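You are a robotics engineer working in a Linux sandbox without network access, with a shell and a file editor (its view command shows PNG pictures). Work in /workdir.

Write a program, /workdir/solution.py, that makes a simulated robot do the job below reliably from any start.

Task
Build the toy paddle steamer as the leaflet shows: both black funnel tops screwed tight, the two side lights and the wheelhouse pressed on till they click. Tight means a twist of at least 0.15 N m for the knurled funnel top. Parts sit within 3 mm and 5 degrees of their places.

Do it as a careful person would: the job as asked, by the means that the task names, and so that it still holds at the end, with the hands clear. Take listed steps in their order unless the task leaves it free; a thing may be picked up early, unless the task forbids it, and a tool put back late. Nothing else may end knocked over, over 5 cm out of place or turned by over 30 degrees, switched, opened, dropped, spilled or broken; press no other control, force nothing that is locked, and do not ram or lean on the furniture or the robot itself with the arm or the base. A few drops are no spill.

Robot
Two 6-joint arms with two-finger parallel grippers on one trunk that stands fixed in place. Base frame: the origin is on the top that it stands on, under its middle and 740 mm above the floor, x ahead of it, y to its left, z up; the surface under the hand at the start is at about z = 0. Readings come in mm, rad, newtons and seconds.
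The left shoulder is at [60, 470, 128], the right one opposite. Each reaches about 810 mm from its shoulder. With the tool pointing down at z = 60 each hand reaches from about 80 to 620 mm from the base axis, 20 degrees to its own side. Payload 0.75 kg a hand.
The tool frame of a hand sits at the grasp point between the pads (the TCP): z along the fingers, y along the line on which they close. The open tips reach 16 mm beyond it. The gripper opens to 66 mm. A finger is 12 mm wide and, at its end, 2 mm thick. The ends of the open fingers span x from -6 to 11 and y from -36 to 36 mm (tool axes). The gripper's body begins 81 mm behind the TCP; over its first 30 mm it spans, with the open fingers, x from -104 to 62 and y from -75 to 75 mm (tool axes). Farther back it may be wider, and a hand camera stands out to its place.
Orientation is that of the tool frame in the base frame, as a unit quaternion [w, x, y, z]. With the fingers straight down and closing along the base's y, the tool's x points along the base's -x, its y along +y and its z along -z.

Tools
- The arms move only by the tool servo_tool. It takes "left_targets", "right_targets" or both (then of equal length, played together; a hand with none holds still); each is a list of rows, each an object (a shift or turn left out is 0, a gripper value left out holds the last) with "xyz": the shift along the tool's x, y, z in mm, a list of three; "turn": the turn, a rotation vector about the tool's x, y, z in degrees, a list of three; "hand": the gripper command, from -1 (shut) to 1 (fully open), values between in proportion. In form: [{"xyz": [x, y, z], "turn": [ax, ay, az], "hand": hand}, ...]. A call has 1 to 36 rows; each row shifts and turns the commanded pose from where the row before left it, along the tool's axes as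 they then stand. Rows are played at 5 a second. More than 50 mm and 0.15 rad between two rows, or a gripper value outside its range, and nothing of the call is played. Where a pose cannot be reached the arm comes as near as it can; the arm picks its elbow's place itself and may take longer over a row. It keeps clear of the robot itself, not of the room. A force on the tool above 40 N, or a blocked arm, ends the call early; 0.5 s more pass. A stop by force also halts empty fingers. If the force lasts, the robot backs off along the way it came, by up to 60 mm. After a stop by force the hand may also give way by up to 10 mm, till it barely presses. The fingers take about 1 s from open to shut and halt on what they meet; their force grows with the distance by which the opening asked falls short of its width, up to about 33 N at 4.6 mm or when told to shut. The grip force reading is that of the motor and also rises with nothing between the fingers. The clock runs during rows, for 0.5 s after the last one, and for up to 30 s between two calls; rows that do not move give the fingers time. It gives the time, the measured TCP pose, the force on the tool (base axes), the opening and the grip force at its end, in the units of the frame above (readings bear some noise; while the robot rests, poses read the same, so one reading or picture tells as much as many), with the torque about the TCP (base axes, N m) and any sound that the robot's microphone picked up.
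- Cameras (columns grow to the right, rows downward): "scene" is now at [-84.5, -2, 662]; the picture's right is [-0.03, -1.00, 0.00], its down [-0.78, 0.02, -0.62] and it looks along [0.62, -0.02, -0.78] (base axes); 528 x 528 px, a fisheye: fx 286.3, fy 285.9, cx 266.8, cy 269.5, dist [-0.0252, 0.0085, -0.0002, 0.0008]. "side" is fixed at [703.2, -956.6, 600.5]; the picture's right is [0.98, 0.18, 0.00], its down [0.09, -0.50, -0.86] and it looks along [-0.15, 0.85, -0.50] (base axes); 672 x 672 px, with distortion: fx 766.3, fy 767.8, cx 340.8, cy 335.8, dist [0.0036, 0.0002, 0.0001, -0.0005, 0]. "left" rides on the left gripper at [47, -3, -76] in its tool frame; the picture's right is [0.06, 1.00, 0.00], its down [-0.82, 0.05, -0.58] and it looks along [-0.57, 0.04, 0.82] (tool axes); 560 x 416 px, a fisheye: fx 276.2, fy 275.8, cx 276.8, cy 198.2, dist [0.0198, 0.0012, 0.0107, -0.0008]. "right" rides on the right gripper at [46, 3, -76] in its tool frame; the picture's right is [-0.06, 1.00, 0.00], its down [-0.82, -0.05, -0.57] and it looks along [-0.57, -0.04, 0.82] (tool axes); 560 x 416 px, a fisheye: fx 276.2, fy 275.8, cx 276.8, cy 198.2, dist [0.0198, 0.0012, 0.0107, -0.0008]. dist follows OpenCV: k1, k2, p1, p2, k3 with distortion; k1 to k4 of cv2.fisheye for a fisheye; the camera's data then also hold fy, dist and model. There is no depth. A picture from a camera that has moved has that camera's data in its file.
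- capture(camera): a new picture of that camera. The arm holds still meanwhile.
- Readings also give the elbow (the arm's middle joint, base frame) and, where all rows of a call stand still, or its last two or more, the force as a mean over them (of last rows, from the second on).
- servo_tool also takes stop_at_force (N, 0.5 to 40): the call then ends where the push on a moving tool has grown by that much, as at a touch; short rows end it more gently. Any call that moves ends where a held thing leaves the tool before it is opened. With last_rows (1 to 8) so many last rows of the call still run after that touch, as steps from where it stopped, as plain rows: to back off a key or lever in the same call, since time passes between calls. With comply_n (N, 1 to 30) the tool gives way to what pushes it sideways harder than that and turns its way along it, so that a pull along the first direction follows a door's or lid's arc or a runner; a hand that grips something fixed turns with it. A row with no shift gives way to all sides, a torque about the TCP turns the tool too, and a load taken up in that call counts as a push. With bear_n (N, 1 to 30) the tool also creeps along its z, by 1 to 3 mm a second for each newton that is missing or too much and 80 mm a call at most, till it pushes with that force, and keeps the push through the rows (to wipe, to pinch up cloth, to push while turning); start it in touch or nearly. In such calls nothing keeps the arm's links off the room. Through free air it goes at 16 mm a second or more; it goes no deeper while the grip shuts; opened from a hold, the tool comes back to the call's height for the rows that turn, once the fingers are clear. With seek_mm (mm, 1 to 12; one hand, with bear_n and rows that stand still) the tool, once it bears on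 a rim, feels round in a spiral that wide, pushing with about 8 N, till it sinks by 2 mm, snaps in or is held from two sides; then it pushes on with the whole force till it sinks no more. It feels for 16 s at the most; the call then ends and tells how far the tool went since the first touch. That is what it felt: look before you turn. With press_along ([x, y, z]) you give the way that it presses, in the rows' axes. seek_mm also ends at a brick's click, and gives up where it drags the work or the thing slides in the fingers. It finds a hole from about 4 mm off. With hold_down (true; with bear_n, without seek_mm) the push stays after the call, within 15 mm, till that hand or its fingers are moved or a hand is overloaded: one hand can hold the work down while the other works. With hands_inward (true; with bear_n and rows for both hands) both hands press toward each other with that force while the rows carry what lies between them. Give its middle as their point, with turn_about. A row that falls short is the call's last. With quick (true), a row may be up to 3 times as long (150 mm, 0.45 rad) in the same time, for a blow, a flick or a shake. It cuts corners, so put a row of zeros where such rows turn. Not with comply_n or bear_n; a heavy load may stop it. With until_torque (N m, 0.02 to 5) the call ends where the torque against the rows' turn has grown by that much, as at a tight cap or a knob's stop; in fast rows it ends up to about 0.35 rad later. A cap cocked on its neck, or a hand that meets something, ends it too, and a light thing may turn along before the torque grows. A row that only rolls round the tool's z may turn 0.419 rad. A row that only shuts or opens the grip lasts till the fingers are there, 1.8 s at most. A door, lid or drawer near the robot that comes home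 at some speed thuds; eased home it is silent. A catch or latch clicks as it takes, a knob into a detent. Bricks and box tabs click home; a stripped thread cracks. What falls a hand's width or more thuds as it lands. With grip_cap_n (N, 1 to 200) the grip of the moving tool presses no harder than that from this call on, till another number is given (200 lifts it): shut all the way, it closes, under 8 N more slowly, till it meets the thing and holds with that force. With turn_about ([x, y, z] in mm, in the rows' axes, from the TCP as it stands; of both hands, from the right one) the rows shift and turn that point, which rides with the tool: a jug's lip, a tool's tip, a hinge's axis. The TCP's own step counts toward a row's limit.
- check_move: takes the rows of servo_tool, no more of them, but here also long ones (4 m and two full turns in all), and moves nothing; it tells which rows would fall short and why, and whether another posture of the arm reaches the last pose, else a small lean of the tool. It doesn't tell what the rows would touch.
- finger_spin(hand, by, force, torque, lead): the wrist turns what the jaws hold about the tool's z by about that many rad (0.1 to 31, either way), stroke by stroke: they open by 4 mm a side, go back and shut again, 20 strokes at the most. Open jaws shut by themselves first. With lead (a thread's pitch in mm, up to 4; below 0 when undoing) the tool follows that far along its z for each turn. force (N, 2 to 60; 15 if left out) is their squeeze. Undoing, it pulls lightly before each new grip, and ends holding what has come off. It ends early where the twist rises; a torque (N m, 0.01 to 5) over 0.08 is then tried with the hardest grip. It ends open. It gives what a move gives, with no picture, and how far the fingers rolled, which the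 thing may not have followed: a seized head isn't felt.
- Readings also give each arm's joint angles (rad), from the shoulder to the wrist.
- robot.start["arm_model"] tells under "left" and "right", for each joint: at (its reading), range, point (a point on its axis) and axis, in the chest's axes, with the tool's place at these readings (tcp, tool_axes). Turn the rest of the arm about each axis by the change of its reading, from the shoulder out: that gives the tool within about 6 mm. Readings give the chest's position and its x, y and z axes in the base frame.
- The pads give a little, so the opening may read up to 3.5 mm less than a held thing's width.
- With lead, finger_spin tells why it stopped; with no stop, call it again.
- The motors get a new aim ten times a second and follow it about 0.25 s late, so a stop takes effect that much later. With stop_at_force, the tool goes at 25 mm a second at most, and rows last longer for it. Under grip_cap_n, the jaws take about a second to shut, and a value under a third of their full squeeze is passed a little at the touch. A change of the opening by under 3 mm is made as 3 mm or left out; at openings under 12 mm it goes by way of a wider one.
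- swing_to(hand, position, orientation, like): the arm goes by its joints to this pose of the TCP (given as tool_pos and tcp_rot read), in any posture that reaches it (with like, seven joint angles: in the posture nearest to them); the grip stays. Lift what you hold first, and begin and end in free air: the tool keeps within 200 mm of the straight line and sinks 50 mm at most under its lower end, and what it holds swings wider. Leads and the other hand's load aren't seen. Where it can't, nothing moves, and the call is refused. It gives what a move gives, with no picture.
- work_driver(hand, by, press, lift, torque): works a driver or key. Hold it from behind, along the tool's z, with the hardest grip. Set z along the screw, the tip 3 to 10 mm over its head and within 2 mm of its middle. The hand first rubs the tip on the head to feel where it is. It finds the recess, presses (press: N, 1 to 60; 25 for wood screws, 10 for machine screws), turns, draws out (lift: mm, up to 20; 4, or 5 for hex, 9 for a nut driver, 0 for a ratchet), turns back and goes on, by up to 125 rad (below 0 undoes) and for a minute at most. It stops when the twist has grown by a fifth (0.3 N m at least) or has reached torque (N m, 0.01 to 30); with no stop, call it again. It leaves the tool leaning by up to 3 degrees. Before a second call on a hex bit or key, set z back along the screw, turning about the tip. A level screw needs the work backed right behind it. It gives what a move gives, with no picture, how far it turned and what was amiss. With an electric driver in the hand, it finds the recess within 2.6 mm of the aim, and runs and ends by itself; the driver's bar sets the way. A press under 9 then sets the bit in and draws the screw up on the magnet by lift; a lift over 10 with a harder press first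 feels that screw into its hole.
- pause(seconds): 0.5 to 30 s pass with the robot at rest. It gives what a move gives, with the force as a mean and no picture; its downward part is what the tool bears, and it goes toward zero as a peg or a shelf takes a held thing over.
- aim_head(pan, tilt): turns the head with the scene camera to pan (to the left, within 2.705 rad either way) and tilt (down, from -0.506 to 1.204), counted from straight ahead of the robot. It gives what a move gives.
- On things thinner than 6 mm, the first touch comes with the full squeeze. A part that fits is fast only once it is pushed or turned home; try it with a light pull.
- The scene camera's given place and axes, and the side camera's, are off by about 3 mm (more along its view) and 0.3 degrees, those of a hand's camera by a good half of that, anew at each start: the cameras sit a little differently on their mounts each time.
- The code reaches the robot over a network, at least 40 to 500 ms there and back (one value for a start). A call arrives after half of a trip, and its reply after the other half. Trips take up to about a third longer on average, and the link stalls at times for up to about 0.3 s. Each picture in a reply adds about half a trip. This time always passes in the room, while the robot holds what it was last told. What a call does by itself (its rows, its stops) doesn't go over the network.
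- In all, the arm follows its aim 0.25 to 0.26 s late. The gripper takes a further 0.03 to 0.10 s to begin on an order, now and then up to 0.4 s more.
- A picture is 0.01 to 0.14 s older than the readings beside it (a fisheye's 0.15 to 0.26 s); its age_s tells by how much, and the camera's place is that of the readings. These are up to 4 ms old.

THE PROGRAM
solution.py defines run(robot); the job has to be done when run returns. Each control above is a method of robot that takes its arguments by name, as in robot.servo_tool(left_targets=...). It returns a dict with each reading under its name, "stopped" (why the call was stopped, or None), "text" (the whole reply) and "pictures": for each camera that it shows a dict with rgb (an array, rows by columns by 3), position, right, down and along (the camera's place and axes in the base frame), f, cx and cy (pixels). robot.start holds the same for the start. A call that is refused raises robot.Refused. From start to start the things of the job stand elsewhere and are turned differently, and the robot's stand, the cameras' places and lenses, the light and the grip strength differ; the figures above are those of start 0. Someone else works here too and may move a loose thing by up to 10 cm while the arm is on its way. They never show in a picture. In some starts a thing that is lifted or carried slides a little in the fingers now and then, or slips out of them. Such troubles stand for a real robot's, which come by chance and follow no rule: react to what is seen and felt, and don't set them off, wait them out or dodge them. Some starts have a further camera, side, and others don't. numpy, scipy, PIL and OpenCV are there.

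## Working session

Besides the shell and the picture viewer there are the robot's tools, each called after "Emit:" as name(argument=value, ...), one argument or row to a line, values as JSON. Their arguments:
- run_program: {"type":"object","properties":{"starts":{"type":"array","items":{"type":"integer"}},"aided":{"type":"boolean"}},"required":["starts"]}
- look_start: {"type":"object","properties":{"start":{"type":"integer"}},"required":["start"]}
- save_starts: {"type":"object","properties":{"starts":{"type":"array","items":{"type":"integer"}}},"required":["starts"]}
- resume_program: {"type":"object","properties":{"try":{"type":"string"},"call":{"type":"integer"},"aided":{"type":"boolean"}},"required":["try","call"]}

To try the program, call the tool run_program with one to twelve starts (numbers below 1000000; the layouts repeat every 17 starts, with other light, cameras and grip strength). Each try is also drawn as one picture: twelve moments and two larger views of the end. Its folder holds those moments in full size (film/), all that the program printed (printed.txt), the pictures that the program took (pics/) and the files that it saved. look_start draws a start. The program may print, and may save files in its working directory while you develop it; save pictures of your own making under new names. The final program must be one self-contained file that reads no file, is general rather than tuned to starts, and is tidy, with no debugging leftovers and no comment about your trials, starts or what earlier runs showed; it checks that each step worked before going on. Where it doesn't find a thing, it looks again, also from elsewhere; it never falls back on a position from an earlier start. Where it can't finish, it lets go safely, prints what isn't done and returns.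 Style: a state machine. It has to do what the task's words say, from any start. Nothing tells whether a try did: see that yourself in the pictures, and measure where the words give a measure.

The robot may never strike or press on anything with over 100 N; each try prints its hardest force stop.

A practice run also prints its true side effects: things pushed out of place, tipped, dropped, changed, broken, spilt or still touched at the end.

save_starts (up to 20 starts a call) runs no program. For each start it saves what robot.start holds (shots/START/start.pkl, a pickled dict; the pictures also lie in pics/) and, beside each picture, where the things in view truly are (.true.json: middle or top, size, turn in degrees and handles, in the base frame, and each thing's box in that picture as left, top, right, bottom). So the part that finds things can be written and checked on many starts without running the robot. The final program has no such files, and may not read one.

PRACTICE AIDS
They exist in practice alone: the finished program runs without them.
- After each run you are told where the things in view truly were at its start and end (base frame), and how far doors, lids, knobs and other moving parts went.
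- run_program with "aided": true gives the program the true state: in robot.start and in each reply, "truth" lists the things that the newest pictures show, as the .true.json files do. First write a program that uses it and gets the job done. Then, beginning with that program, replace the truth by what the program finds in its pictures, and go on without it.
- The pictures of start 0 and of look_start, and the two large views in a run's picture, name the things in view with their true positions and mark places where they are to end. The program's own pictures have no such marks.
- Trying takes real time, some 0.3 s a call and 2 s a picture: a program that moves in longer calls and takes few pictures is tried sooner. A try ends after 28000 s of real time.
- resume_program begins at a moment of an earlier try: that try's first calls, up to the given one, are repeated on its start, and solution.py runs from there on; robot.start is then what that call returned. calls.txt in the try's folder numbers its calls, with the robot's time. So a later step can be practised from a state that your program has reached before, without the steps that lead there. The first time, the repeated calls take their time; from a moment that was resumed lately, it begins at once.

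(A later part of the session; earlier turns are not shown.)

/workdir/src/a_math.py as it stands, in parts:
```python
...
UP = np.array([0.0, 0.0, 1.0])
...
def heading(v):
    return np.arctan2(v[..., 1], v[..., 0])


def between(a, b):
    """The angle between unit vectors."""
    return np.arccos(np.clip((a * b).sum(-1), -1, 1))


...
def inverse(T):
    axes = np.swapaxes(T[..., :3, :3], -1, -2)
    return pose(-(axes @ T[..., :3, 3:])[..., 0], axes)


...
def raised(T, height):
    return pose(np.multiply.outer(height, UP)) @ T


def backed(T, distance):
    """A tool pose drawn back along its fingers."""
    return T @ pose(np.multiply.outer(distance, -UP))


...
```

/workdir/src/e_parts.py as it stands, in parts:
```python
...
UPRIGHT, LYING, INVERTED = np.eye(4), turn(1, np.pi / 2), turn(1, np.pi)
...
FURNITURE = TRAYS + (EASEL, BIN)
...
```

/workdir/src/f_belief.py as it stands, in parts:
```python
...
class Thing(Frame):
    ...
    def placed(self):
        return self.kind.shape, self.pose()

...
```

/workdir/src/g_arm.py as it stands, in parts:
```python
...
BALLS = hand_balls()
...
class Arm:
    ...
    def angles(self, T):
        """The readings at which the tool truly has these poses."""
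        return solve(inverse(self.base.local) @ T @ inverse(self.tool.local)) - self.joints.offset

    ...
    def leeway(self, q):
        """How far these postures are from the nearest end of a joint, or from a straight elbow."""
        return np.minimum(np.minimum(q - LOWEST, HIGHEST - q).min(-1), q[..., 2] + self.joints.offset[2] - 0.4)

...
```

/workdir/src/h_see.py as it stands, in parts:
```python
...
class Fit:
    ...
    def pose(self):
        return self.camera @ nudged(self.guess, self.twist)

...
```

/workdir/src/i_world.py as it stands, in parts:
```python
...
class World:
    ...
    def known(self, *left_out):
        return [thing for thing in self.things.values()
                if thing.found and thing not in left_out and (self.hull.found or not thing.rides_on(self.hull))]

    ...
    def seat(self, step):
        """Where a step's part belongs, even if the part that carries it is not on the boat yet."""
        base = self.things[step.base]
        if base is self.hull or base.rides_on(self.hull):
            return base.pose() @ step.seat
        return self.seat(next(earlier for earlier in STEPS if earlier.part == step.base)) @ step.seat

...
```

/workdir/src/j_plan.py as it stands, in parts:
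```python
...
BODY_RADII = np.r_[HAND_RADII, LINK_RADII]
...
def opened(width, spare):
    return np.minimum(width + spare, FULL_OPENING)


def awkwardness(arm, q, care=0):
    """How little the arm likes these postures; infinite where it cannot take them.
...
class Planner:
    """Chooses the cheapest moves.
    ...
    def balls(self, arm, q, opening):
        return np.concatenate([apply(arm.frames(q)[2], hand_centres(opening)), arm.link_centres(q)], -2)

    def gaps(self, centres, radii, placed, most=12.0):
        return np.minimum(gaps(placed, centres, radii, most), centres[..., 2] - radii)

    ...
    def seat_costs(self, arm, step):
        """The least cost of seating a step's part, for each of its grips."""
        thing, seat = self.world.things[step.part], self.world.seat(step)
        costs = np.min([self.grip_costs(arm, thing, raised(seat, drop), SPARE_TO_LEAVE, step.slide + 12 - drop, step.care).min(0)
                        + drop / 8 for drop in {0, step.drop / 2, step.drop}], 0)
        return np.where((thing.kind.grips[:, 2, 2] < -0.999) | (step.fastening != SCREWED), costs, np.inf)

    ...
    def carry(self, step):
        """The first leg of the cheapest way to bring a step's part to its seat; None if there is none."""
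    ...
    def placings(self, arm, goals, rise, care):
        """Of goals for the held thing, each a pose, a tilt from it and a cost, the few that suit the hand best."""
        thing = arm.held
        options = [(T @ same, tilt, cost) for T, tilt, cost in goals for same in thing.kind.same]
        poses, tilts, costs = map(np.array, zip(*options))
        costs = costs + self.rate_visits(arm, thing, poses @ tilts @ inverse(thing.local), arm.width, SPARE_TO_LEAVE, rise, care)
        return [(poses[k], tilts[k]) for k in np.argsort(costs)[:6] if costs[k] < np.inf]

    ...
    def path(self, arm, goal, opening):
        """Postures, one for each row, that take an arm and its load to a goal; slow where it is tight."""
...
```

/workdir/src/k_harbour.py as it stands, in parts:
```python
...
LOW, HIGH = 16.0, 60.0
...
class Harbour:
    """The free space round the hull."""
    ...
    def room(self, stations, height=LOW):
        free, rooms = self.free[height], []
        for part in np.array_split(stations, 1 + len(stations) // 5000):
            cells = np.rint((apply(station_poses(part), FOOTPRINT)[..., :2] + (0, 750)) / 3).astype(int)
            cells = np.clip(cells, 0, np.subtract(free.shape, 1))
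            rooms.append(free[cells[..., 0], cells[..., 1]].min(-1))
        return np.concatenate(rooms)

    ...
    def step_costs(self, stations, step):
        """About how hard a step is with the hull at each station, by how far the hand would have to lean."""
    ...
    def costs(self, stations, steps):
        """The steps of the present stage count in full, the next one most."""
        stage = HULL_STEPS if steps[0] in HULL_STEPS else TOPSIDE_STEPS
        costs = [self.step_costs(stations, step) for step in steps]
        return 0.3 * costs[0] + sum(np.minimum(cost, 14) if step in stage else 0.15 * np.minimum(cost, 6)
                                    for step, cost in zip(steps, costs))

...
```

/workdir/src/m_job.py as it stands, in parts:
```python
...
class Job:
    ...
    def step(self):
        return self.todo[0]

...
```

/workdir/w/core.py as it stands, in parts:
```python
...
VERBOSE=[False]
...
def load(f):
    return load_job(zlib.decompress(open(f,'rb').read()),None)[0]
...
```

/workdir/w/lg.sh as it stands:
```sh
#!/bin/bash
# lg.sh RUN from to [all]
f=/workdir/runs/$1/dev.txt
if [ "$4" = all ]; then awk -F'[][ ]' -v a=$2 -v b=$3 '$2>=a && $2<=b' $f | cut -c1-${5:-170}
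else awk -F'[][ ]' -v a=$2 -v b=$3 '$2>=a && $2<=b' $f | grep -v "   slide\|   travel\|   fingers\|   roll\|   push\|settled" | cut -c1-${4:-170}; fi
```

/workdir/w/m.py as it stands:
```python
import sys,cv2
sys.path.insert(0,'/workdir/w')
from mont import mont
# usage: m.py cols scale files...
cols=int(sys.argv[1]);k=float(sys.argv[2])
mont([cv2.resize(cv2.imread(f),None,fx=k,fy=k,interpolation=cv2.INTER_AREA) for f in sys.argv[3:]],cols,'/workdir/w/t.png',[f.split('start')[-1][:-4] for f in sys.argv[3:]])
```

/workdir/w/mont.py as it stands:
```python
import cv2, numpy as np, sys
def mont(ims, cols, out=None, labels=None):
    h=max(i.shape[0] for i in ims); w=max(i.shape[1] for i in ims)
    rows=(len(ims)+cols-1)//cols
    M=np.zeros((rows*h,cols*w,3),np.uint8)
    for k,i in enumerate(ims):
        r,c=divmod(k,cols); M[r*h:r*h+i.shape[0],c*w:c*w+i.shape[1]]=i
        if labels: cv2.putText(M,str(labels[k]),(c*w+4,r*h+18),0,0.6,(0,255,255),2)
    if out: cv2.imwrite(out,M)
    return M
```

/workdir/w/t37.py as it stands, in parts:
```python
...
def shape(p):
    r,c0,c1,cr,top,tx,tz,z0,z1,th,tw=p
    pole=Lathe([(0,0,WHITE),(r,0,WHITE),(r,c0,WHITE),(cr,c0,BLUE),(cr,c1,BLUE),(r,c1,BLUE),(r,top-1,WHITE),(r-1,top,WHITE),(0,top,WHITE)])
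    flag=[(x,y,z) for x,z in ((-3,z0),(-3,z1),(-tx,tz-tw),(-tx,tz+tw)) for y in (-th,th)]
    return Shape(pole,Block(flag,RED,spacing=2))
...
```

```bash
cd /workdir/w; ./lg.sh 040_start92 385 440 170 | cut -c1-190 | head -50; echo; grep -n "INSERT mast" ../runs/040_start87/dev.txt; awk '/INSERT mast/{f=1} f' ../runs/040_start87/dev.txt | grep "coax\|lower\|INSERT\|hold\|brought\|travel" | cut -c1-130 | awk 'NR<4 || /coax|lower/'
```

```text
[385 705]   look v074 right roof:0.74 mast:0.61 afttop:0.96 wheelho:0.73 sailor:0.75 smalltr:0.70
[385 705]   hold h 72.5 -> 73.1 moved [ 0.   0.  -0.2  0.   0.1  0. ]
[388 708]   look v075 right roof:0.76 mast:0.65 forefun:0.64 afttop:0.96 wheelho:0.72 smalltr:0.72
[388 708]   hold h 65.4 -> 65.5 moved [ 0.   0.  -0.1  0.  -0.   0. ]
[395 718]   look v076 right roof:0.83 hull:0.75 mast:0.52 aftfunn:0.76 forefun:0.81 wheelho:0.74 smalltr:0.65
[395 718]   hold h 0.0 -> -0.3 moved [ 0.1 -0.   0.1 -0.  -0.1 -0.1]
[395 718]   lower from 58.3 to 0.0 True h -0.3 xy [0.  0.5]
[395 718] RELEASE roof try 1.0 h -0.3 [364.3 -17.6  86.4]
[398 723] VERIFY roof try 1.0 h 0.0 [364.3 -17.6  86.4]
[400 725]   look v077 right hull:0.78 roof:0.79 deck:0.63 mast:0.56 aftfunn:0.72 forefun:0.83 redligh:0.74 greenli:0.78 afttop:0.97 liferin:0.77 wheelho:0.75 sailor:0.70 
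[400 725]   seated True [-0.1 -0.1  0.5] 0.3
[400 725] TICK_OFF roof try 1.0 h 0.5 [364.2 -17.4  86.5]
[400 725] CHOOSE aft funnel try 0.0 h -84.1 [364.2 -17.4  86.5]
[400 725] INSPECT aft funnel try 1.0 h -84.1 [364.2 -17.4  86.5]
[404 740]   look v078 left hull:0.46 deck:0.56 roof:0.73 mast:0.58 forefun:0.77 aftfunn:0.79 wheelho:0.63 liferin:0.64 sailor:0.72 greenli:0.42! smalltr:0.52 bigtray:0.59
[404 740]   seated False [233.5  11.4 -84. ] 0.2
[404 740]   plan aft funnel left cost 1.3 lean 20 griptilt 20 w 23.6 at [365. 190.  37.] stops 0 0.5s
[404 740] TAKE aft funnel try 1.0 h -84.1 [364.2 -17.3  86.4]
[407 745]   look v079 left hull:0.56 deck:0.48 forefun:0.73 aftfunn:0.67 roof:0.58 afttop:0.91 liferin:0.32! redligh:0.45 greenli:0.80 smalltr:0.61 bigtray:0.74
[413 753]   look v080 left hull:0.54 aftfunn:0.60 deck:0.48 forefun:0.63 roof:0.56 afttop:0.86 liferin:0.36! greenli:0.83 smalltr:0.66 bigtray:0.60
[413 753]   hold h -61.0 -> -60.6 moved [ 0.7 -0.1  0.3  0.  -2.3  0.1]
[413 753] INSERT aft funnel try 1.0 h -60.6 [364.2 -17.3  86.4]
[413 753] SETBACK the part cannot be placed with this grip
[413 753] RECOVER aft funnel try 1.0 h -60.6 [364.2 -17.3  86.4]
[416 758]   look v081 left hull:0.57 deck:0.66 aftfunn:0.52 cabin:0.14! roof:0.60 forefun:0.69 afttop:0.87 liferin:0.59 greenli:0.71 smalltr:0.74 bigtray:0.73
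[416 758] INSERT aft funnel try 2.0 h -35.4 [364.2 -17.3  86.4]
[416 758] SETBACK the part cannot be placed with this grip
[416 758] RECOVER aft funnel try 2.0 h -35.4 [364.2 -17.3  86.4]
[419 762]   look v082 left hull:0.51 aftfunn:0.60 roof:0.74 afttop:0.92 liferin:0.65 forefun:0.82 greenli:0.66 smalltr:0.76 bigtray:0.78
[419 762] SET_DOWN aft funnel try 3.0 h -9.4 [364.2 -17.3  86.4]
[420 766]   brought to [330. 300.   0.] [0. 0. 1.] tilt 0
[422 768]   look v083 left aftfunn:0.53 hull:0.55 mast:0.57 forefun:0.76 deck:0.45 roof:0.69 wheelho:0.61 greenli:0.65 smalltr:0.63 bigtray:0.64
[422 768]   hold h -58.7 -> -57.6 moved [ 0.  -0.1  0.1  0.   0.4 -0. ]
[430 778]   look v084 left mast:0.58 hull:0.47 aftfunn:0.64 deck:0.38! forefun:0.78 roof:0.69 wheelho:0.61 sailor:0.61 redligh:0.24! greenli:0.56 smalltr:0.54 bigtray:0.7
[430 778] CHOOSE aft funnel try 3.0 h -83.8 [364.1 -17.2  86.4]
[430 778]   course left 16.0 (7, [array([364., -17.,  86.]), array([388.,  55.,  98.])]) cost 26.1 now 37.7 1.4s
[430 778]   course left 60.0 (7, [array([364., -17.,  86.]), array([388.,  55.,  98.])]) cost 31.5 now 37.7 1.4s
[430 778]   course right 16.0 (7, [array([364., -17.,  86.]), array([388.,  55.,  98.])]) cost 26.1 now 37.7 1.4s
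[430 778]   course right 60.0 (7, [array([364., -17.,  86.]), array([388.,  55.,  98.])]) cost 31.5 now 37.7 1.5s
[430 778]   towing hull left cost 2.6 lean 10 griptilt 10 w 9.1 at [366.   9. 106.] stops 0 (7, [array([364., -17.,  86.]), array([388.,  55.,  98.])])
[430 778] TOW aft funnel try 4.0 h -83.8 [364.1 -17.2  86.4]
[433 792]   look v085 left hull:0.66 roof:0.77 paddlew:0.52 redligh:0.74 greenli:0.62 bigtray:0.70

1268:[1078 1994] INSERT mast try 1.0 h -10.9 [309.7 225.1  57.5]
[1078 1994] INSERT mast try 1.0 h -10.9 [309.7 225.1  57.5]
[1079 1999]     travel l 12 at [384. 336. 140.] q [-39   2 185  -4 127 123] off [ 0.5 -2.5  0.5] bias [ 6 -6  6 -3  0  9]
[1079 1999]   brought to [385. 342.  42.] [-0. -0.  1.] tilt 0
[1096 2031]   coax from 18.7 False h 18.6 xy [ 2.7 -1.6]
[1096 2031]   lower from 19.4 to 0.0 False h 18.6 xy [ 2.7 -1.6]
[1123 2076]   coax from 18.4 False h 18.5 xy [6.4 0.4]
[1123 2076]   lower from 18.6 to 0.0 False h 18.5 xy [6.4 0.4]
[1143 2112]   coax from 18.3 False h 18.1 xy [ 4.9 -3.4]
[1143 2112]   lower from 18.5 to 0.0 False h 18.1 xy [ 4.9 -3.4]
[1165 2151]   coax from 18.7 False h 18.9 xy [3.6 0.2]
[1165 2151]   lower from 18.1 to 0.0 False h 18.9 xy [3.6 0.2]
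[1187 2190]   coax from 18.6 False h 18.7 xy [ 4.  -0.1]
[1187 2190]   lower from 18.9 to 0.0 False h 18.7 xy [ 4.  -0.1]
[1205 2212]   lower from 18.7 to 0.0 True h -1.2 xy [ 0.8 -1.7]
```

```bash
cd /workdir/w; grep -n "^\[40[0-4] \|^\[43[0-9] \|^\[44[0-9] " ../runs/040_start92/dev.txt | cut -c1-200 | head -44; echo; sed -n 1268,1312p ../runs/040_start87/dev.txt | cut -c1-170
```

```text
480:[400 725]   look v077 right hull:0.78 roof:0.79 deck:0.63 mast:0.56 aftfunn:0.72 forefun:0.83 redligh:0.74 greenli:0.78 afttop:0.97 liferin:0.77 wheelho:0.75 sailor:0.70 smalltr:0.55
481:[400 725]   seated True [-0.1 -0.1  0.5] 0.3
482:[400 725] TICK_OFF roof try 1.0 h 0.5 [364.2 -17.4  86.5]
483:[400 725] CHOOSE aft funnel try 0.0 h -84.1 [364.2 -17.4  86.5]
484:[400 725] INSPECT aft funnel try 1.0 h -84.1 [364.2 -17.4  86.5]
485:[401 736]     travel r 16 at [ 366. -477.  245.] q [  0 -19 174   0 159  -1] off [ 1.9 -0.1  4.8] bias [  1   5 -10   1   5   2]
486:[402 738]     travel l 9 at [365. 189. 160.] q [-76  21 151   4 141   4] off [-1.2  0.5  1.5] bias [-3 -1  0  1  1 -3]
487:[404 740]   look v078 left hull:0.46 deck:0.56 roof:0.73 mast:0.58 forefun:0.77 aftfunn:0.79 wheelho:0.63 liferin:0.64 sailor:0.72 greenli:0.42! smalltr:0.52 bigtray:0.59
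488:[404 740]   seated False [233.5  11.4 -84. ] 0.2
489:[404 740]   plan aft funnel left cost 1.3 lean 20 griptilt 20 w 23.6 at [365. 190.  37.] stops 0 0.5s
490:[404 740] TAKE aft funnel try 1.0 h -84.1 [364.2 -17.3  86.4]
522:[430 778]   look v084 left mast:0.58 hull:0.47 aftfunn:0.64 deck:0.38! forefun:0.78 roof:0.69 wheelho:0.61 sailor:0.61 redligh:0.24! greenli:0.56 smalltr:0.54 bigtray:0.78
523:[430 778] CHOOSE aft funnel try 3.0 h -83.8 [364.1 -17.2  86.4]
524:[430 778]   course left 16.0 (7, [array([364., -17.,  86.]), array([388.,  55.,  98.])]) cost 26.1 now 37.7 1.4s
525:[430 778]   course left 60.0 (7, [array([364., -17.,  86.]), array([388.,  55.,  98.])]) cost 31.5 now 37.7 1.4s
526:[430 778]   course right 16.0 (7, [array([364., -17.,  86.]), array([388.,  55.,  98.])]) cost 26.1 now 37.7 1.4s
527:[430 778]   course right 60.0 (7, [array([364., -17.,  86.]), array([388.,  55.,  98.])]) cost 31.5 now 37.7 1.5s
528:[430 778]   towing hull left cost 2.6 lean 10 griptilt 10 w 9.1 at [366.   9. 106.] stops 0 (7, [array([364., -17.,  86.]), array([388.,  55.,  98.])])
529:[430 778] TOW aft funnel try 4.0 h -83.8 [364.1 -17.2  86.4]
530:[431 790]     travel l 12 at [362.  18. 152.] q [-97  58  98  -3 142  45] off [-3.3  1.1  2.4] bias [ -4   2  -1   2  -3 -10]
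531:[433 792]   look v085 left hull:0.66 roof:0.77 paddlew:0.52 redligh:0.74 greenli:0.62 bigtray:0.70
532:[434 794]     slide l by [  2.7  -4.7 -29.5] off [-1.6 -0.7 -0.8] ang 5 F [0.2 0.4 2. ]
533:[436 796]     settled 1.5 in 2 off [-0.  -0.1 -1.8] ang 10
534:[437 798]     slide l by [  0.6  -3.  -15.9] off [-0.2  1.  -1.2] ang 4 F [-4.9  4.7  0.1]
535:[439 800]     slide l by [ 1.1 -1.1  3.8] off [ 0.1 -0.3 -2.2] ang 6 F [-7.   9.7 -1.9]
536:[439 800]     settled 0.9 in 2 off [ 0.1 -0.3 -2.2] ang 6
537:[440 802]     fingers 0.0 -> 8.3
538:[441 803]     slide l by [-0. -0. 16.] off [ 0.1  2.3 -5.5] ang 14 F [ -3.1   4.8 -10.2]
539:[442 804]     settled 2 in 1 off [ 0.3  0.3 -4.4] ang 6
540:[443 809]     travel l 17 at [384.  79. 112.] q [-87  46 131  -2 122  36] off [-1.4 -1.1 -8.1] bias [-2 -9 -6  0 -3 -8]
541:[443 809] MOOR aft funnel try 3.0 h -90.4 [385.5  55.   98.1]
542:[445 810]   look v086 left roof:0.66 hull:0.63 redligh:0.72 liferin:0.52 bigtray:0.79 smalltr:0.42
543:[446 812]     slide l by [ 0.6 -0.   9. ] off [-1.7  1.4 -8.1] ang 19 F [ 6.5 -5.  -8.5]
544:[447 813]     slide l by [ 1.7 -1.4  8.1] off [ 0.2  0.9 -1.8] ang 7 F [  2.   -1.4 -11. ]
545:[447 813]     settled 2 in 2 off [ 0.2  0.9 -1.8] ang 7
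546:[447 813]     settled 2 in 0 off [0.2 0.9 3.2] ang 7
547:[448 814]     slide l by [-0.2 -0.9 -8.2] off [ 0.7 -0.2  3.6] ang 7 F [ 1.7 -1.9 -2.4]
548:[448 814]     settled 2 in 1 off [ 0.7 -0.2  3.6] ang 7
549:[448 814]   landed at berth 6 of 7 hold moved [ 0.9 -0.5  0.5  0.3 -0.2 -0.1] off [ 1.2 -0.4 -6.3 -0.1 -0.3  0.2]
550:[449 816]     slide l by [ -0.   -0.  -11.7] off [ 0.9 -1.5  3.3] ang 13 F [ 1.3  0.  -0.9] touch

[1078 1994] INSERT mast try 1.0 h -10.9 [309.7 225.1  57.5]
[1079 1999]     travel l 12 at [384. 336. 140.] q [-39   2 185  -4 127 123] off [ 0.5 -2.5  0.5] bias [ 6 -6  6 -3  0  9]
[1079 1999]   brought to [385. 342.  42.] [-0. -0.  1.] tilt 0
[1081 2000]   look v189 left hull:0.67 deck:0.67 mast:0.38 liferin:0.43 captain:0.67 smalltr:0.53 bigtray:0.74
[1081 2000]   hold h 33.7 -> 33.5 moved [-0.1 -0.2 -0.   0.1 -0.1  0.9]
[1082 2002]     slide l by [-1.   2.3 -8.1] off [0.6 1.4 1.9] ang 8 F [1.3 0.  3.9]
[1082 2002]     settled 1.5 in 1 off [0.8 1.4 1.9] ang 8
[1083 2004]     settled 1.5 in 1 off [-0.1  0.7  0.5] ang 5
[1085 2005]   look v190 left hull:0.59 deck:0.59 mast:0.35! liferin:0.44 smalltr:0.55 bigtray:0.78
[1085 2005]   hold h 25.9 -> 25.4 moved [ 0.  0.  0. -0.  0. -0.]
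[1086 2007]     slide l by [-1.3 -0.8 -3.5] off [-0.4 -0.3  0.6] ang 5 F [1.6 1.  3.4]
[1087 2008]     settled 0.5 in 1 off [-0.  -0.4 -0.8] ang 3
[1088 2010]     slide l by [-0.  -0.  -6.7] off [ 0.7 -0.8  4.3] ang 9 F [-0.6  0.3 10.7] touch
[1089 2012]     push 5 moved [ 0.1 -0.   0. ] F [ 1.7 -0.7  9.4]
[1090 2015]     rub 0 moved [-0.5 -0.1 -0.1] F [ 3.5 -0.8 12.2]
[1091 2019]     rub 5 moved [ 0.4  1.1 -0. ] F [ 0.8 -1.1 11.9]
[1092 2022]     rub -5 moved [-0.3 -2.3 -0.1] F [ 0.1 -0.7  9.7]
[1093 2026]     rub -5 moved [-0.5 -0.8  0.2] F [-3.3  1.6  9.1]
[1094 2030]     rub 5 moved [ 0.3  1.9 -0.1] F [ 0.7 -0.5 11.7]
[1096 2031]   look v191 left hull:0.62 deck:0.56 mast:0.32! liferin:0.46 smalltr:0.59 bigtray:0.76
[1096 2031]   hold h 18.6 -> 18.6 moved [-0. -0. -0. -0.  0. -0.]
[1096 2031]   coax from 18.7 False h 18.6 xy [ 2.7 -1.6]
[1096 2031]   lower from 19.4 to 0.0 False h 18.6 xy [ 2.7 -1.6]
[1097 2033]     slide l by [-0. -0.  6.] off [-1.9  0.3 -2.7] ang 9 F [-2.8  1.7 -4.3] touch
[1099 2035]   look v192 left hull:0.64 deck:0.59 mast:0.34! roof:0.37! liferin:0.47 captain:0.73 smalltr:0.51 bigtray:0.78
[1099 2035]   hold h 21.9 -> 23.1 moved [-0. -0. -0. -0. -0. -0.]
[1100 2037]     settled 1.5 in 1 off [ 0.6 -1.3 -1.1] ang 10
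[1100 2037]     settled 1.5 in 0 off [ 0.6 -1.3 -1.1] ang 10
[1102 2038]   look v193 left hull:0.65 deck:0.61 mast:0.34! liferin:0.47 captain:0.69 smalltr:0.54 bigtray:0.76
[1102 2038]   hold h 23.5 -> 24.1 moved [-0. -0. -0. -0.  0. -0.]
[1104 2042]     settled 1.5 in 2 off [-1.6 -0.1 -0.2] ang 6
[1105 2043]     settled 1.5 in 1 off [ 0.4  0.  -0.1] ang 12
[1107 2044]   look v194 left hull:0.66 deck:0.58 mast:0.34! liferin:0.45 smalltr:0.52 bigtray:0.77
[1107 2044]   hold h 24.4 -> 24.6 moved [-0. -0. -0. -0. -0. -0.]
[1108 2046]     slide l by [-1.8  0.3 -3.5] off [ 0.4  0.2 -0.2] ang 8 F [ 1.6 -1.4  4.4]
[1111 2050]     slide l by [ 0.7 -0.1  2. ] off [-1.8  0.4 -2. ] ang 7 F [-5.5  2.1 -1.4]
[1112 2051]     slide l by [ 1.8 -0.4  2. ] off [-1.3 -0.1 -1.1] ang 9 F [-7.4  2.5 -2.8]
[1114 2053]     settled 0.5 in 6 off [ 0.5  0.3 -0.6] ang 4
[1115 2055]     slide l by [-0.  -0.  -6.9] off [2.4 0.  4.8] ang 15 F [ 1.7 -2.2 12.9] touch
[1116 2056]     push 5 moved [ 0.1 -0.   0. ] F [ 5.4 -2.3 10.7]
[1117 2060]     rub 0 moved [ 0.2 -0.3 -0. ] F [-0.4 -0.2  9.7]
[1118 2064]     rub 5 moved [ 0.7  1.2 -0. ] F [-0.4  1.1  9.6]
[1119 2067]     rub -5 moved [-0.7 -2.4  0. ] F [ 2.2 -1.3 11.1]
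[1120 2071]     rub -5 moved [-0.4 -0.2 -0.1] F [ 0.9 -0.1  9.6]
[1121 2074]     rub 5 moved [0.9 2.5 0.1] F [ 3.4 -1.5 13. ]
```

```bash
cd /workdir/w; ls ../runs/040_start92/s04*; cat > t64.py <<'E'
from core import *
import sys
for f in sys.argv[1:]:
    job=load(f);H=Harbour(job.world)
    print(f[-20:],job.tows,job.tries,[round(float(H.step_costs(H.now[None],s)[0]),1) for s in job.todo],H.costs(H.now[None],job.todo))
    for t in job.world.known():
        if t.kind in FURNITURE: print('  ',t.name,t.pose()[:3,3],np.degrees(heading(t.pose()[:3,0])).round())
E
python t64.py ../runs/040_start92/s0400_choose.pkl ../runs/040_start92/s0430_choose.pkl; python m.py 2 1.1 ../runs/040_start87/v18{7,8,9}.jpg ../runs/040_start87/v190.jpg; sed -n 1252,1268p ../runs/040_start87/dev.txt | cut -c1-170
```

```text
../runs/040_start92/s0400_choose.pkl
../runs/040_start92/s0400_inspect.pkl
../runs/040_start92/s0400_tick_off.pkl
../runs/040_start92/s0404_take.pkl
../runs/040_start92/s0413_insert.pkl
../runs/040_start92/s0413_recover.pkl
../runs/040_start92/s0416_insert.pkl
../runs/040_start92/s0416_recover.pkl
../runs/040_start92/s0419_set_down.pkl
../runs/040_start92/s0430_choose.pkl
../runs/040_start92/s0430_tow.pkl
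../runs/040_start92/s0443_moor.pkl
../runs/040_start92/s0454_choose.pkl
../runs/040_start92/s0454_inspect.pkl
../runs/040_start92/s0457_take.pkl
../runs/040_start92/s0468_insert.pkl
../runs/040_start92/s0484_release.pkl
../runs/040_start92/s0487_verify.pkl
../runs/040_start92/s0489_choose.pkl
../runs/040_start92/s0489_inspect.pkl
../runs/040_start92/s0489_tick_off.pkl
../runs/040_start92/s0492_take.pkl
t92/s0400_choose.pkl 0 0 [2.0, 0.9, 13.0, 68.2, 0.0, 7.0, 0.0, 0.0, 0.0] [37.5]
   big tray [ 545.49 -359.81   -0.04] 0.0
   small tray [546.1  294.93  -0.05] 0.0
   easel [109.69  41.53   0.09] -7.0
   first bin [ 340.49 -630.71    0.01] 1.0
   second bin [332.56 606.33  -0.02] 2.0
t92/s0430_choose.pkl 0 3 [2.0, 1.0, 13.2, 67.3, 0.0, 7.0, 0.0, 0.0, 0.0] [37.66]
   big tray [ 547.63 -358.99   -0.01] 1.0
   small tray [546.12 295.68  -0.07] 0.0
   easel [109.59  41.66   0.09] -7.0
   first bin [ 340.37 -630.51    0.01] 1.0
   second bin [332.46 606.51  -0.02] 2.0
[1065 1974] INSPECT mast try 1.0 h -38.7 [309.8 225.   57.6]
[1066 1978]     travel l 10 at [459. 254. 214.] q [-49  35 114  -4 167  -2] off [-0.7  1.9  1.2] bias [ 4 -4  1 -3  0 10]
[1068 1979]   look v186 left hull:0.76 mast:0.62 smalltr:0.62
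[1068 1979]   seated False [ -29.4 -108.1  -38.7] 0.1
[1068 1979]   plan mast left cost 0.7 lean 0 griptilt 0 w 18.0 at [462. 257.  68.] stops 0 0.5s
[1068 1979] TAKE mast try 1.0 h -38.7 [309.9 225.   57.7]
[1069 1983]     travel l 5 at [463. 254. 118.] q [-49  38 141  -5 135  53] off [ 1.2 -2.3  5.4] bias [ 5 -2  4 -3 -1 12]
[1071 1984]   look v187 left hull:0.37 deck:0.40 cabin:0.63 roof:0.45 mast:0.68 greenli:0.89 smalltr:0.53 bigtray:0.80
[1072 1987]     slide l by [ -2.4   1.4 -31.8] off [ 1.4 -1.  -0.2] ang 8 F [ 1.1 -1.6  4.4]
[1073 1988]     settled 1.5 in 1 off [-0.6  0.4 -3. ] ang 10
[1074 1990]     slide l by [  0.6  -0.4 -15. ] off [0.7 0.1 0.2] ang 10 F [ 1.5 -1.   3.5]
[1074 1990]     settled 0.9 in 0 off [0.7 0.1 0.2] ang 10
[1075 1991]     fingers 0.0 -> 16.8
[1076 1993]     slide l by [-0. -0. 30.] off [-1.5  0.9 -3.1] ang 8 F [-0.4 -0.9 -5.7]
[1078 1994]   look v188 left hull:0.42 mast:0.60 deck:0.43 cabin:0.73 roof:0.49 greenli:0.71 smalltr:0.62
[1078 1994]   hold h -11.7 -> -10.9 moved [ 0.2 -0.8  0.2  0.9  0.2 -1. ]
[1078 1994] INSERT mast try 1.0 h -10.9 [309.7 225.1  57.5]
```

View /workdir/w/t.png

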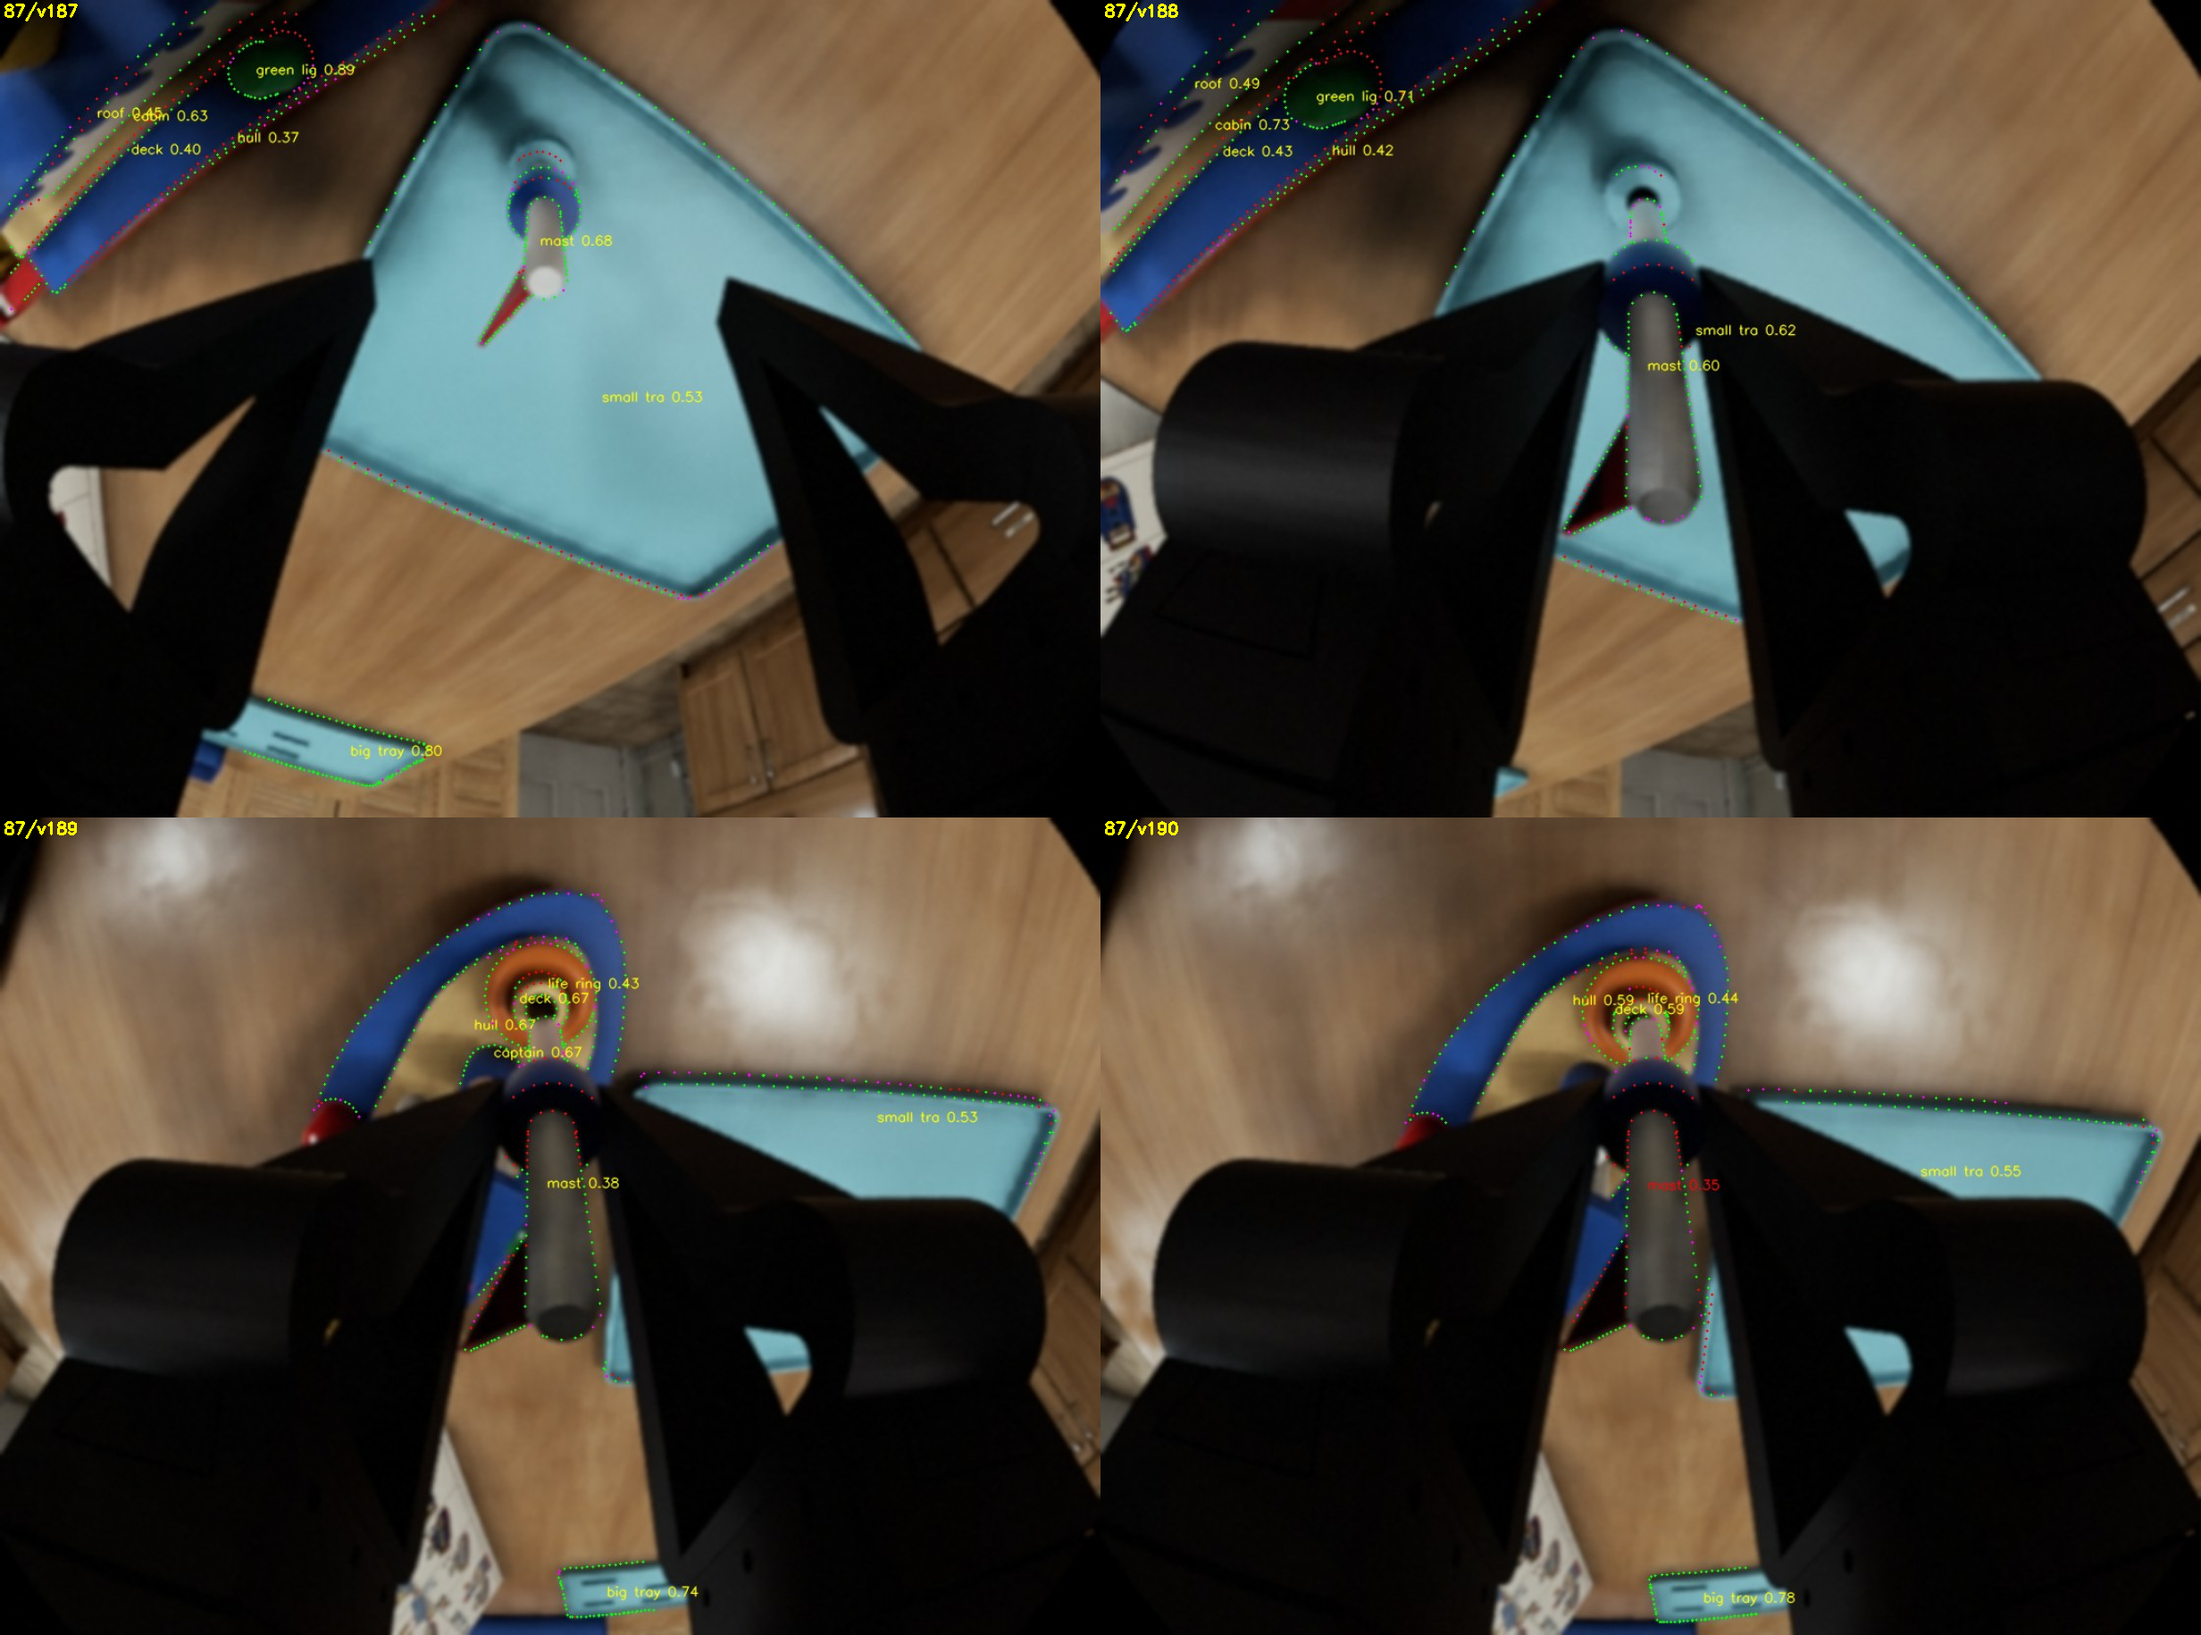

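```bash
cd /workdir/w; cat > t64.py <<'E'
from core import *
import sys
VERBOSE[0]=True
for f in sys.argv[1:]:
    job=load(f);H=Harbour(job.world)
    print(f[-20:],H.now,H.room(H.now[None]),H.room(H.now[None],HIGH))
    for arm in job.world.arms:
        for h in (LOW,HIGH):
            c,course,_=H.course(job.todo,arm,h);print(arm.name,h,c,None if course is None else (len(course),course[-1]))
    for t in job.world.known():
        if t.parent is None: print('  ',t.name,t.pose()[:3,3].round(),end='')
    print()
E
python t64.py ../runs/040_start92/s0400_choose.pkl ; python t55.py ../runs/040_start92/s0430_tow.pkl; grep -n "course\|towing" ../runs/040_start92/dev.txt | cut -c1-170
```

```text
t92/s0400_choose.pkl [364.19 -17.44   1.51] [12.25] [27.31]
left 16.0 38.910401852425025 (16, array([508.19,  90.56,   2.97]))
left 60.0 41.11186868106859 (49, array([244.19, 354.56,   0.36]))
right 16.0 43.06641924021774 (3, array([364.19, -41.44,   1.51]))
right 60.0 48.545696791037 (3, array([364.19, -41.44,   1.51]))
   hull [364. -17.   0.]   big tray [ 545. -360.   -0.]   small tray [546. 295.  -0.]   easel [110.  42.   0.]   first bin [ 340. -631.    0.]   second bin [333. 606.  -0.]   aft funnel [366. 189.  -0.]   fore funnel [450. 264.   4.]   aft top [516. 232.   4.]   fore top [630. 243.   4.]   wheelhouse [515. 357.   4.]   sailor [581. 333.   4.]   captain [664. 360.   4.]   life ring [522. 178.  -0.]   mast [454. 355.   4.]
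24:[32 81]   course left 16.0 (11, [array([488., -47.,  86.]), array([368., -11.,  86.])]) cost 15.1 now 25.1 1.6s
25:[32 81]   course left 60.0 (11, [array([488., -47.,  86.]), array([368., -11.,  86.])]) cost 20.6 now 25.1 1.6s
26:[32 81]   course right 16.0 (11, [array([488., -47.,  86.]), array([368., -11.,  86.])]) cost 15.1 now 25.1 1.5s
27:[32 81]   course right 60.0 (11, [array([488., -47.,  86.]), array([368., -11.,  86.])]) cost 20.6 now 25.1 1.6s
28:[32 81]   towing hull right cost 2.2 lean 30 griptilt 30 w 9.1 at [488. -19.  60.] stops 0 (11, [array([488., -47.,  86.]), array([368., -11.,  86.])])
524:[430 778]   course left 16.0 (7, [array([364., -17.,  86.]), array([388.,  55.,  98.])]) cost 26.1 now 37.7 1.4s
525:[430 778]   course left 60.0 (7, [array([364., -17.,  86.]), array([388.,  55.,  98.])]) cost 31.5 now 37.7 1.4s
526:[430 778]   course right 16.0 (7, [array([364., -17.,  86.]), array([388.,  55.,  98.])]) cost 26.1 now 37.7 1.4s
527:[430 778]   course right 60.0 (7, [array([364., -17.,  86.]), array([388.,  55.,  98.])]) cost 31.5 now 37.7 1.5s
528:[430 778]   towing hull left cost 2.6 lean 10 griptilt 10 w 9.1 at [366.   9. 106.] stops 0 (7, [array([364., -17.,  86.]), array([388.,  55.,  98.])])
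653:[530 950]   course left 16.0 (9, [array([392.,  49.,  99.]), array([368., -47.,  87.])]) cost 39.1 now 51.1 1.5s
654:[530 950]   course left 60.0 (52, [array([392.,  49.,  99.]), array([260., 361.,  27.])]) cost 37.6 now 51.1 1.6s
655:[530 950]   course right 16.0 (9, [array([392.,  49.,  99.]), array([368., -47.,  87.])]) cost 39.1 now 51.1 1.5s
656:[530 950]   course right 60.0 (9, [array([392.,  49.,  99.]), array([368., -47.,  87.])]) cost 44.6 now 51.1 1.5s
657:[530 950]   towing hull left cost 8.1 lean 20 griptilt 20 w 9.1 at [388.  77. 141.] stops 0 (52, [array([392.,  49.,  99.]), array([260., 361.,  27.])])
```

View /workdir/w/t.png

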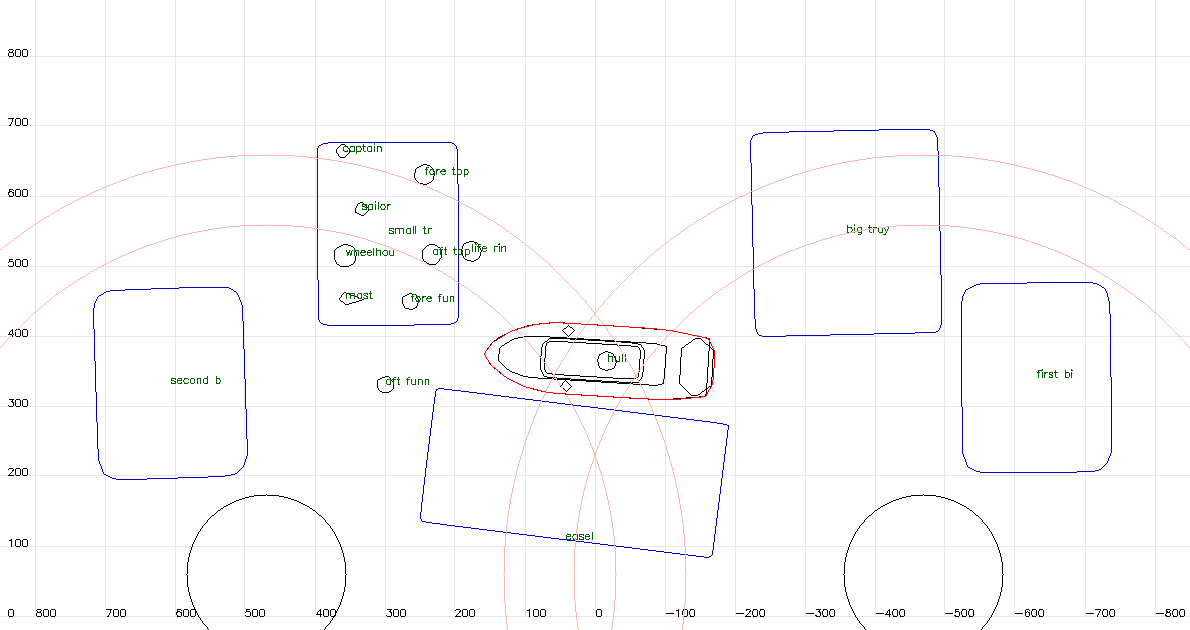

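```bash
cd /workdir/w; cat > t64.py <<'E'
from core import *
import sys
job=load(sys.argv[1]);P=job.planner=Planner(job.world);arm=job.arm;step=job.step;seat=job.world.seat(step)
goals=[(raised(seat,d),UPRIGHT,d/8) for d in sorted({0,step.drop/2,step.drop})]
pl=P.placings(arm,goals,step.slide+14,step.care);print(len(pl),'placings; q now',arm.q)
for g,t in pl:
    q=arm.angles(raised(g@t,step.slide+14)@inverse(arm.held.local));print(q,arm.leeway(q),P.path(arm,q,arm.width) is not None)
th=arm.held;T=(seat@th.kind.same)@inverse(th.local)
for n,S in (('seat',T),('back',backed(T,45)),('rise',raised(T,step.slide+14))):
    q=arm.angles(S);c=awkwardness(arm,q,step.care);k=np.argsort(c)[:3];print(n,c[k],q[k,2])
print(inverse(th.local)[:3,3],job.carry.grip[:3,3],np.degrees(between(inverse(th.local)[:3,2],-UP)))
E
python t64.py ../runs/040_start92/s0413_insert.pkl; grep -l "cannot be placed" ../runs/03[3-9]*/printed.txt ../runs/040*/printed.txt
```

```text
0 placings; q now [-0.66  0.18  1.97 -0.28  0.75  0.94]
seat [0.22 0.25 0.25] [0.89 0.88 0.86]
back [0.22 0.25 0.25] [0.86 0.85 0.82]
rise [0.86 0.99 1.25] [0.6  0.58 0.55]
[ 0.77  0.06 38.11] [-0.42  1.57 37.24] 17.66963915504154
../runs/040_start92/printed.txt
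```

```bash
cd /workdir/w; cat >> t64.py <<'E'
stages=np.array([T,backed(T,20),backed(T,45),raised(T,32),raised(T,65)]);q=arm.angles(stages);c=awkwardness(arm,q,1).max(0)
for k in np.argsort(c)[:4]:
    cen=P.balls(arm,q[:,k],opened(arm.width,8))
    print(round(c[k],2),[(t.name,gaps([t.placed()],cen,BODY_RADII).min().round(1),np.unravel_index(gaps([t.placed()],cen,BODY_RADII).argmin(),cen.shape[:2])[1].item()) for t in job.world.known(th) if gaps([t.placed()],cen,BODY_RADII).min()<10])
print(len(BALLS),job.world.things['easel'].pose()[:3,3])
j0=load(sys.argv[1].replace('0413_insert','0404_take'));print(j0.world.things['easel'].pose()[:3,3],j0.carry.cost,Planner(j0.world).seat_costs(j0.arm,j0.step).min(),P.seat_costs(arm,step).min())
sc=P.seat_costs(arm,step);k=np.argsort(sc)[:6];print(sc[k],[np.degrees(between(th.kind.grips[i][:3,2],-UP)).round() for i in k])
E
python t64.py ../runs/040_start92/s0413_insert.pkl | tail -8
```

```text
[ 0.77  0.06 38.11] [-0.42  1.57 37.24] 17.66963915504154
0.86 [('easel', np.float64(-9.0), 107)]
0.99 [('easel', np.float64(-11.2), 107)]
1.25 [('easel', np.float64(-15.8), 107)]
1.84 [('easel', np.float64(-23.7), 107)]
100 [109.67  41.5    0.09]
[109.68  41.47   0.09] 1.3035553167164804 0.6874718259017186 0.6800628243053103
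[0.68 1.   1.68 1.74 1.89 2.48] [np.float64(20.0), np.float64(30.0), np.float64(20.0), np.float64(30.0), np.float64(40.0), np.float64(40.0)]
```

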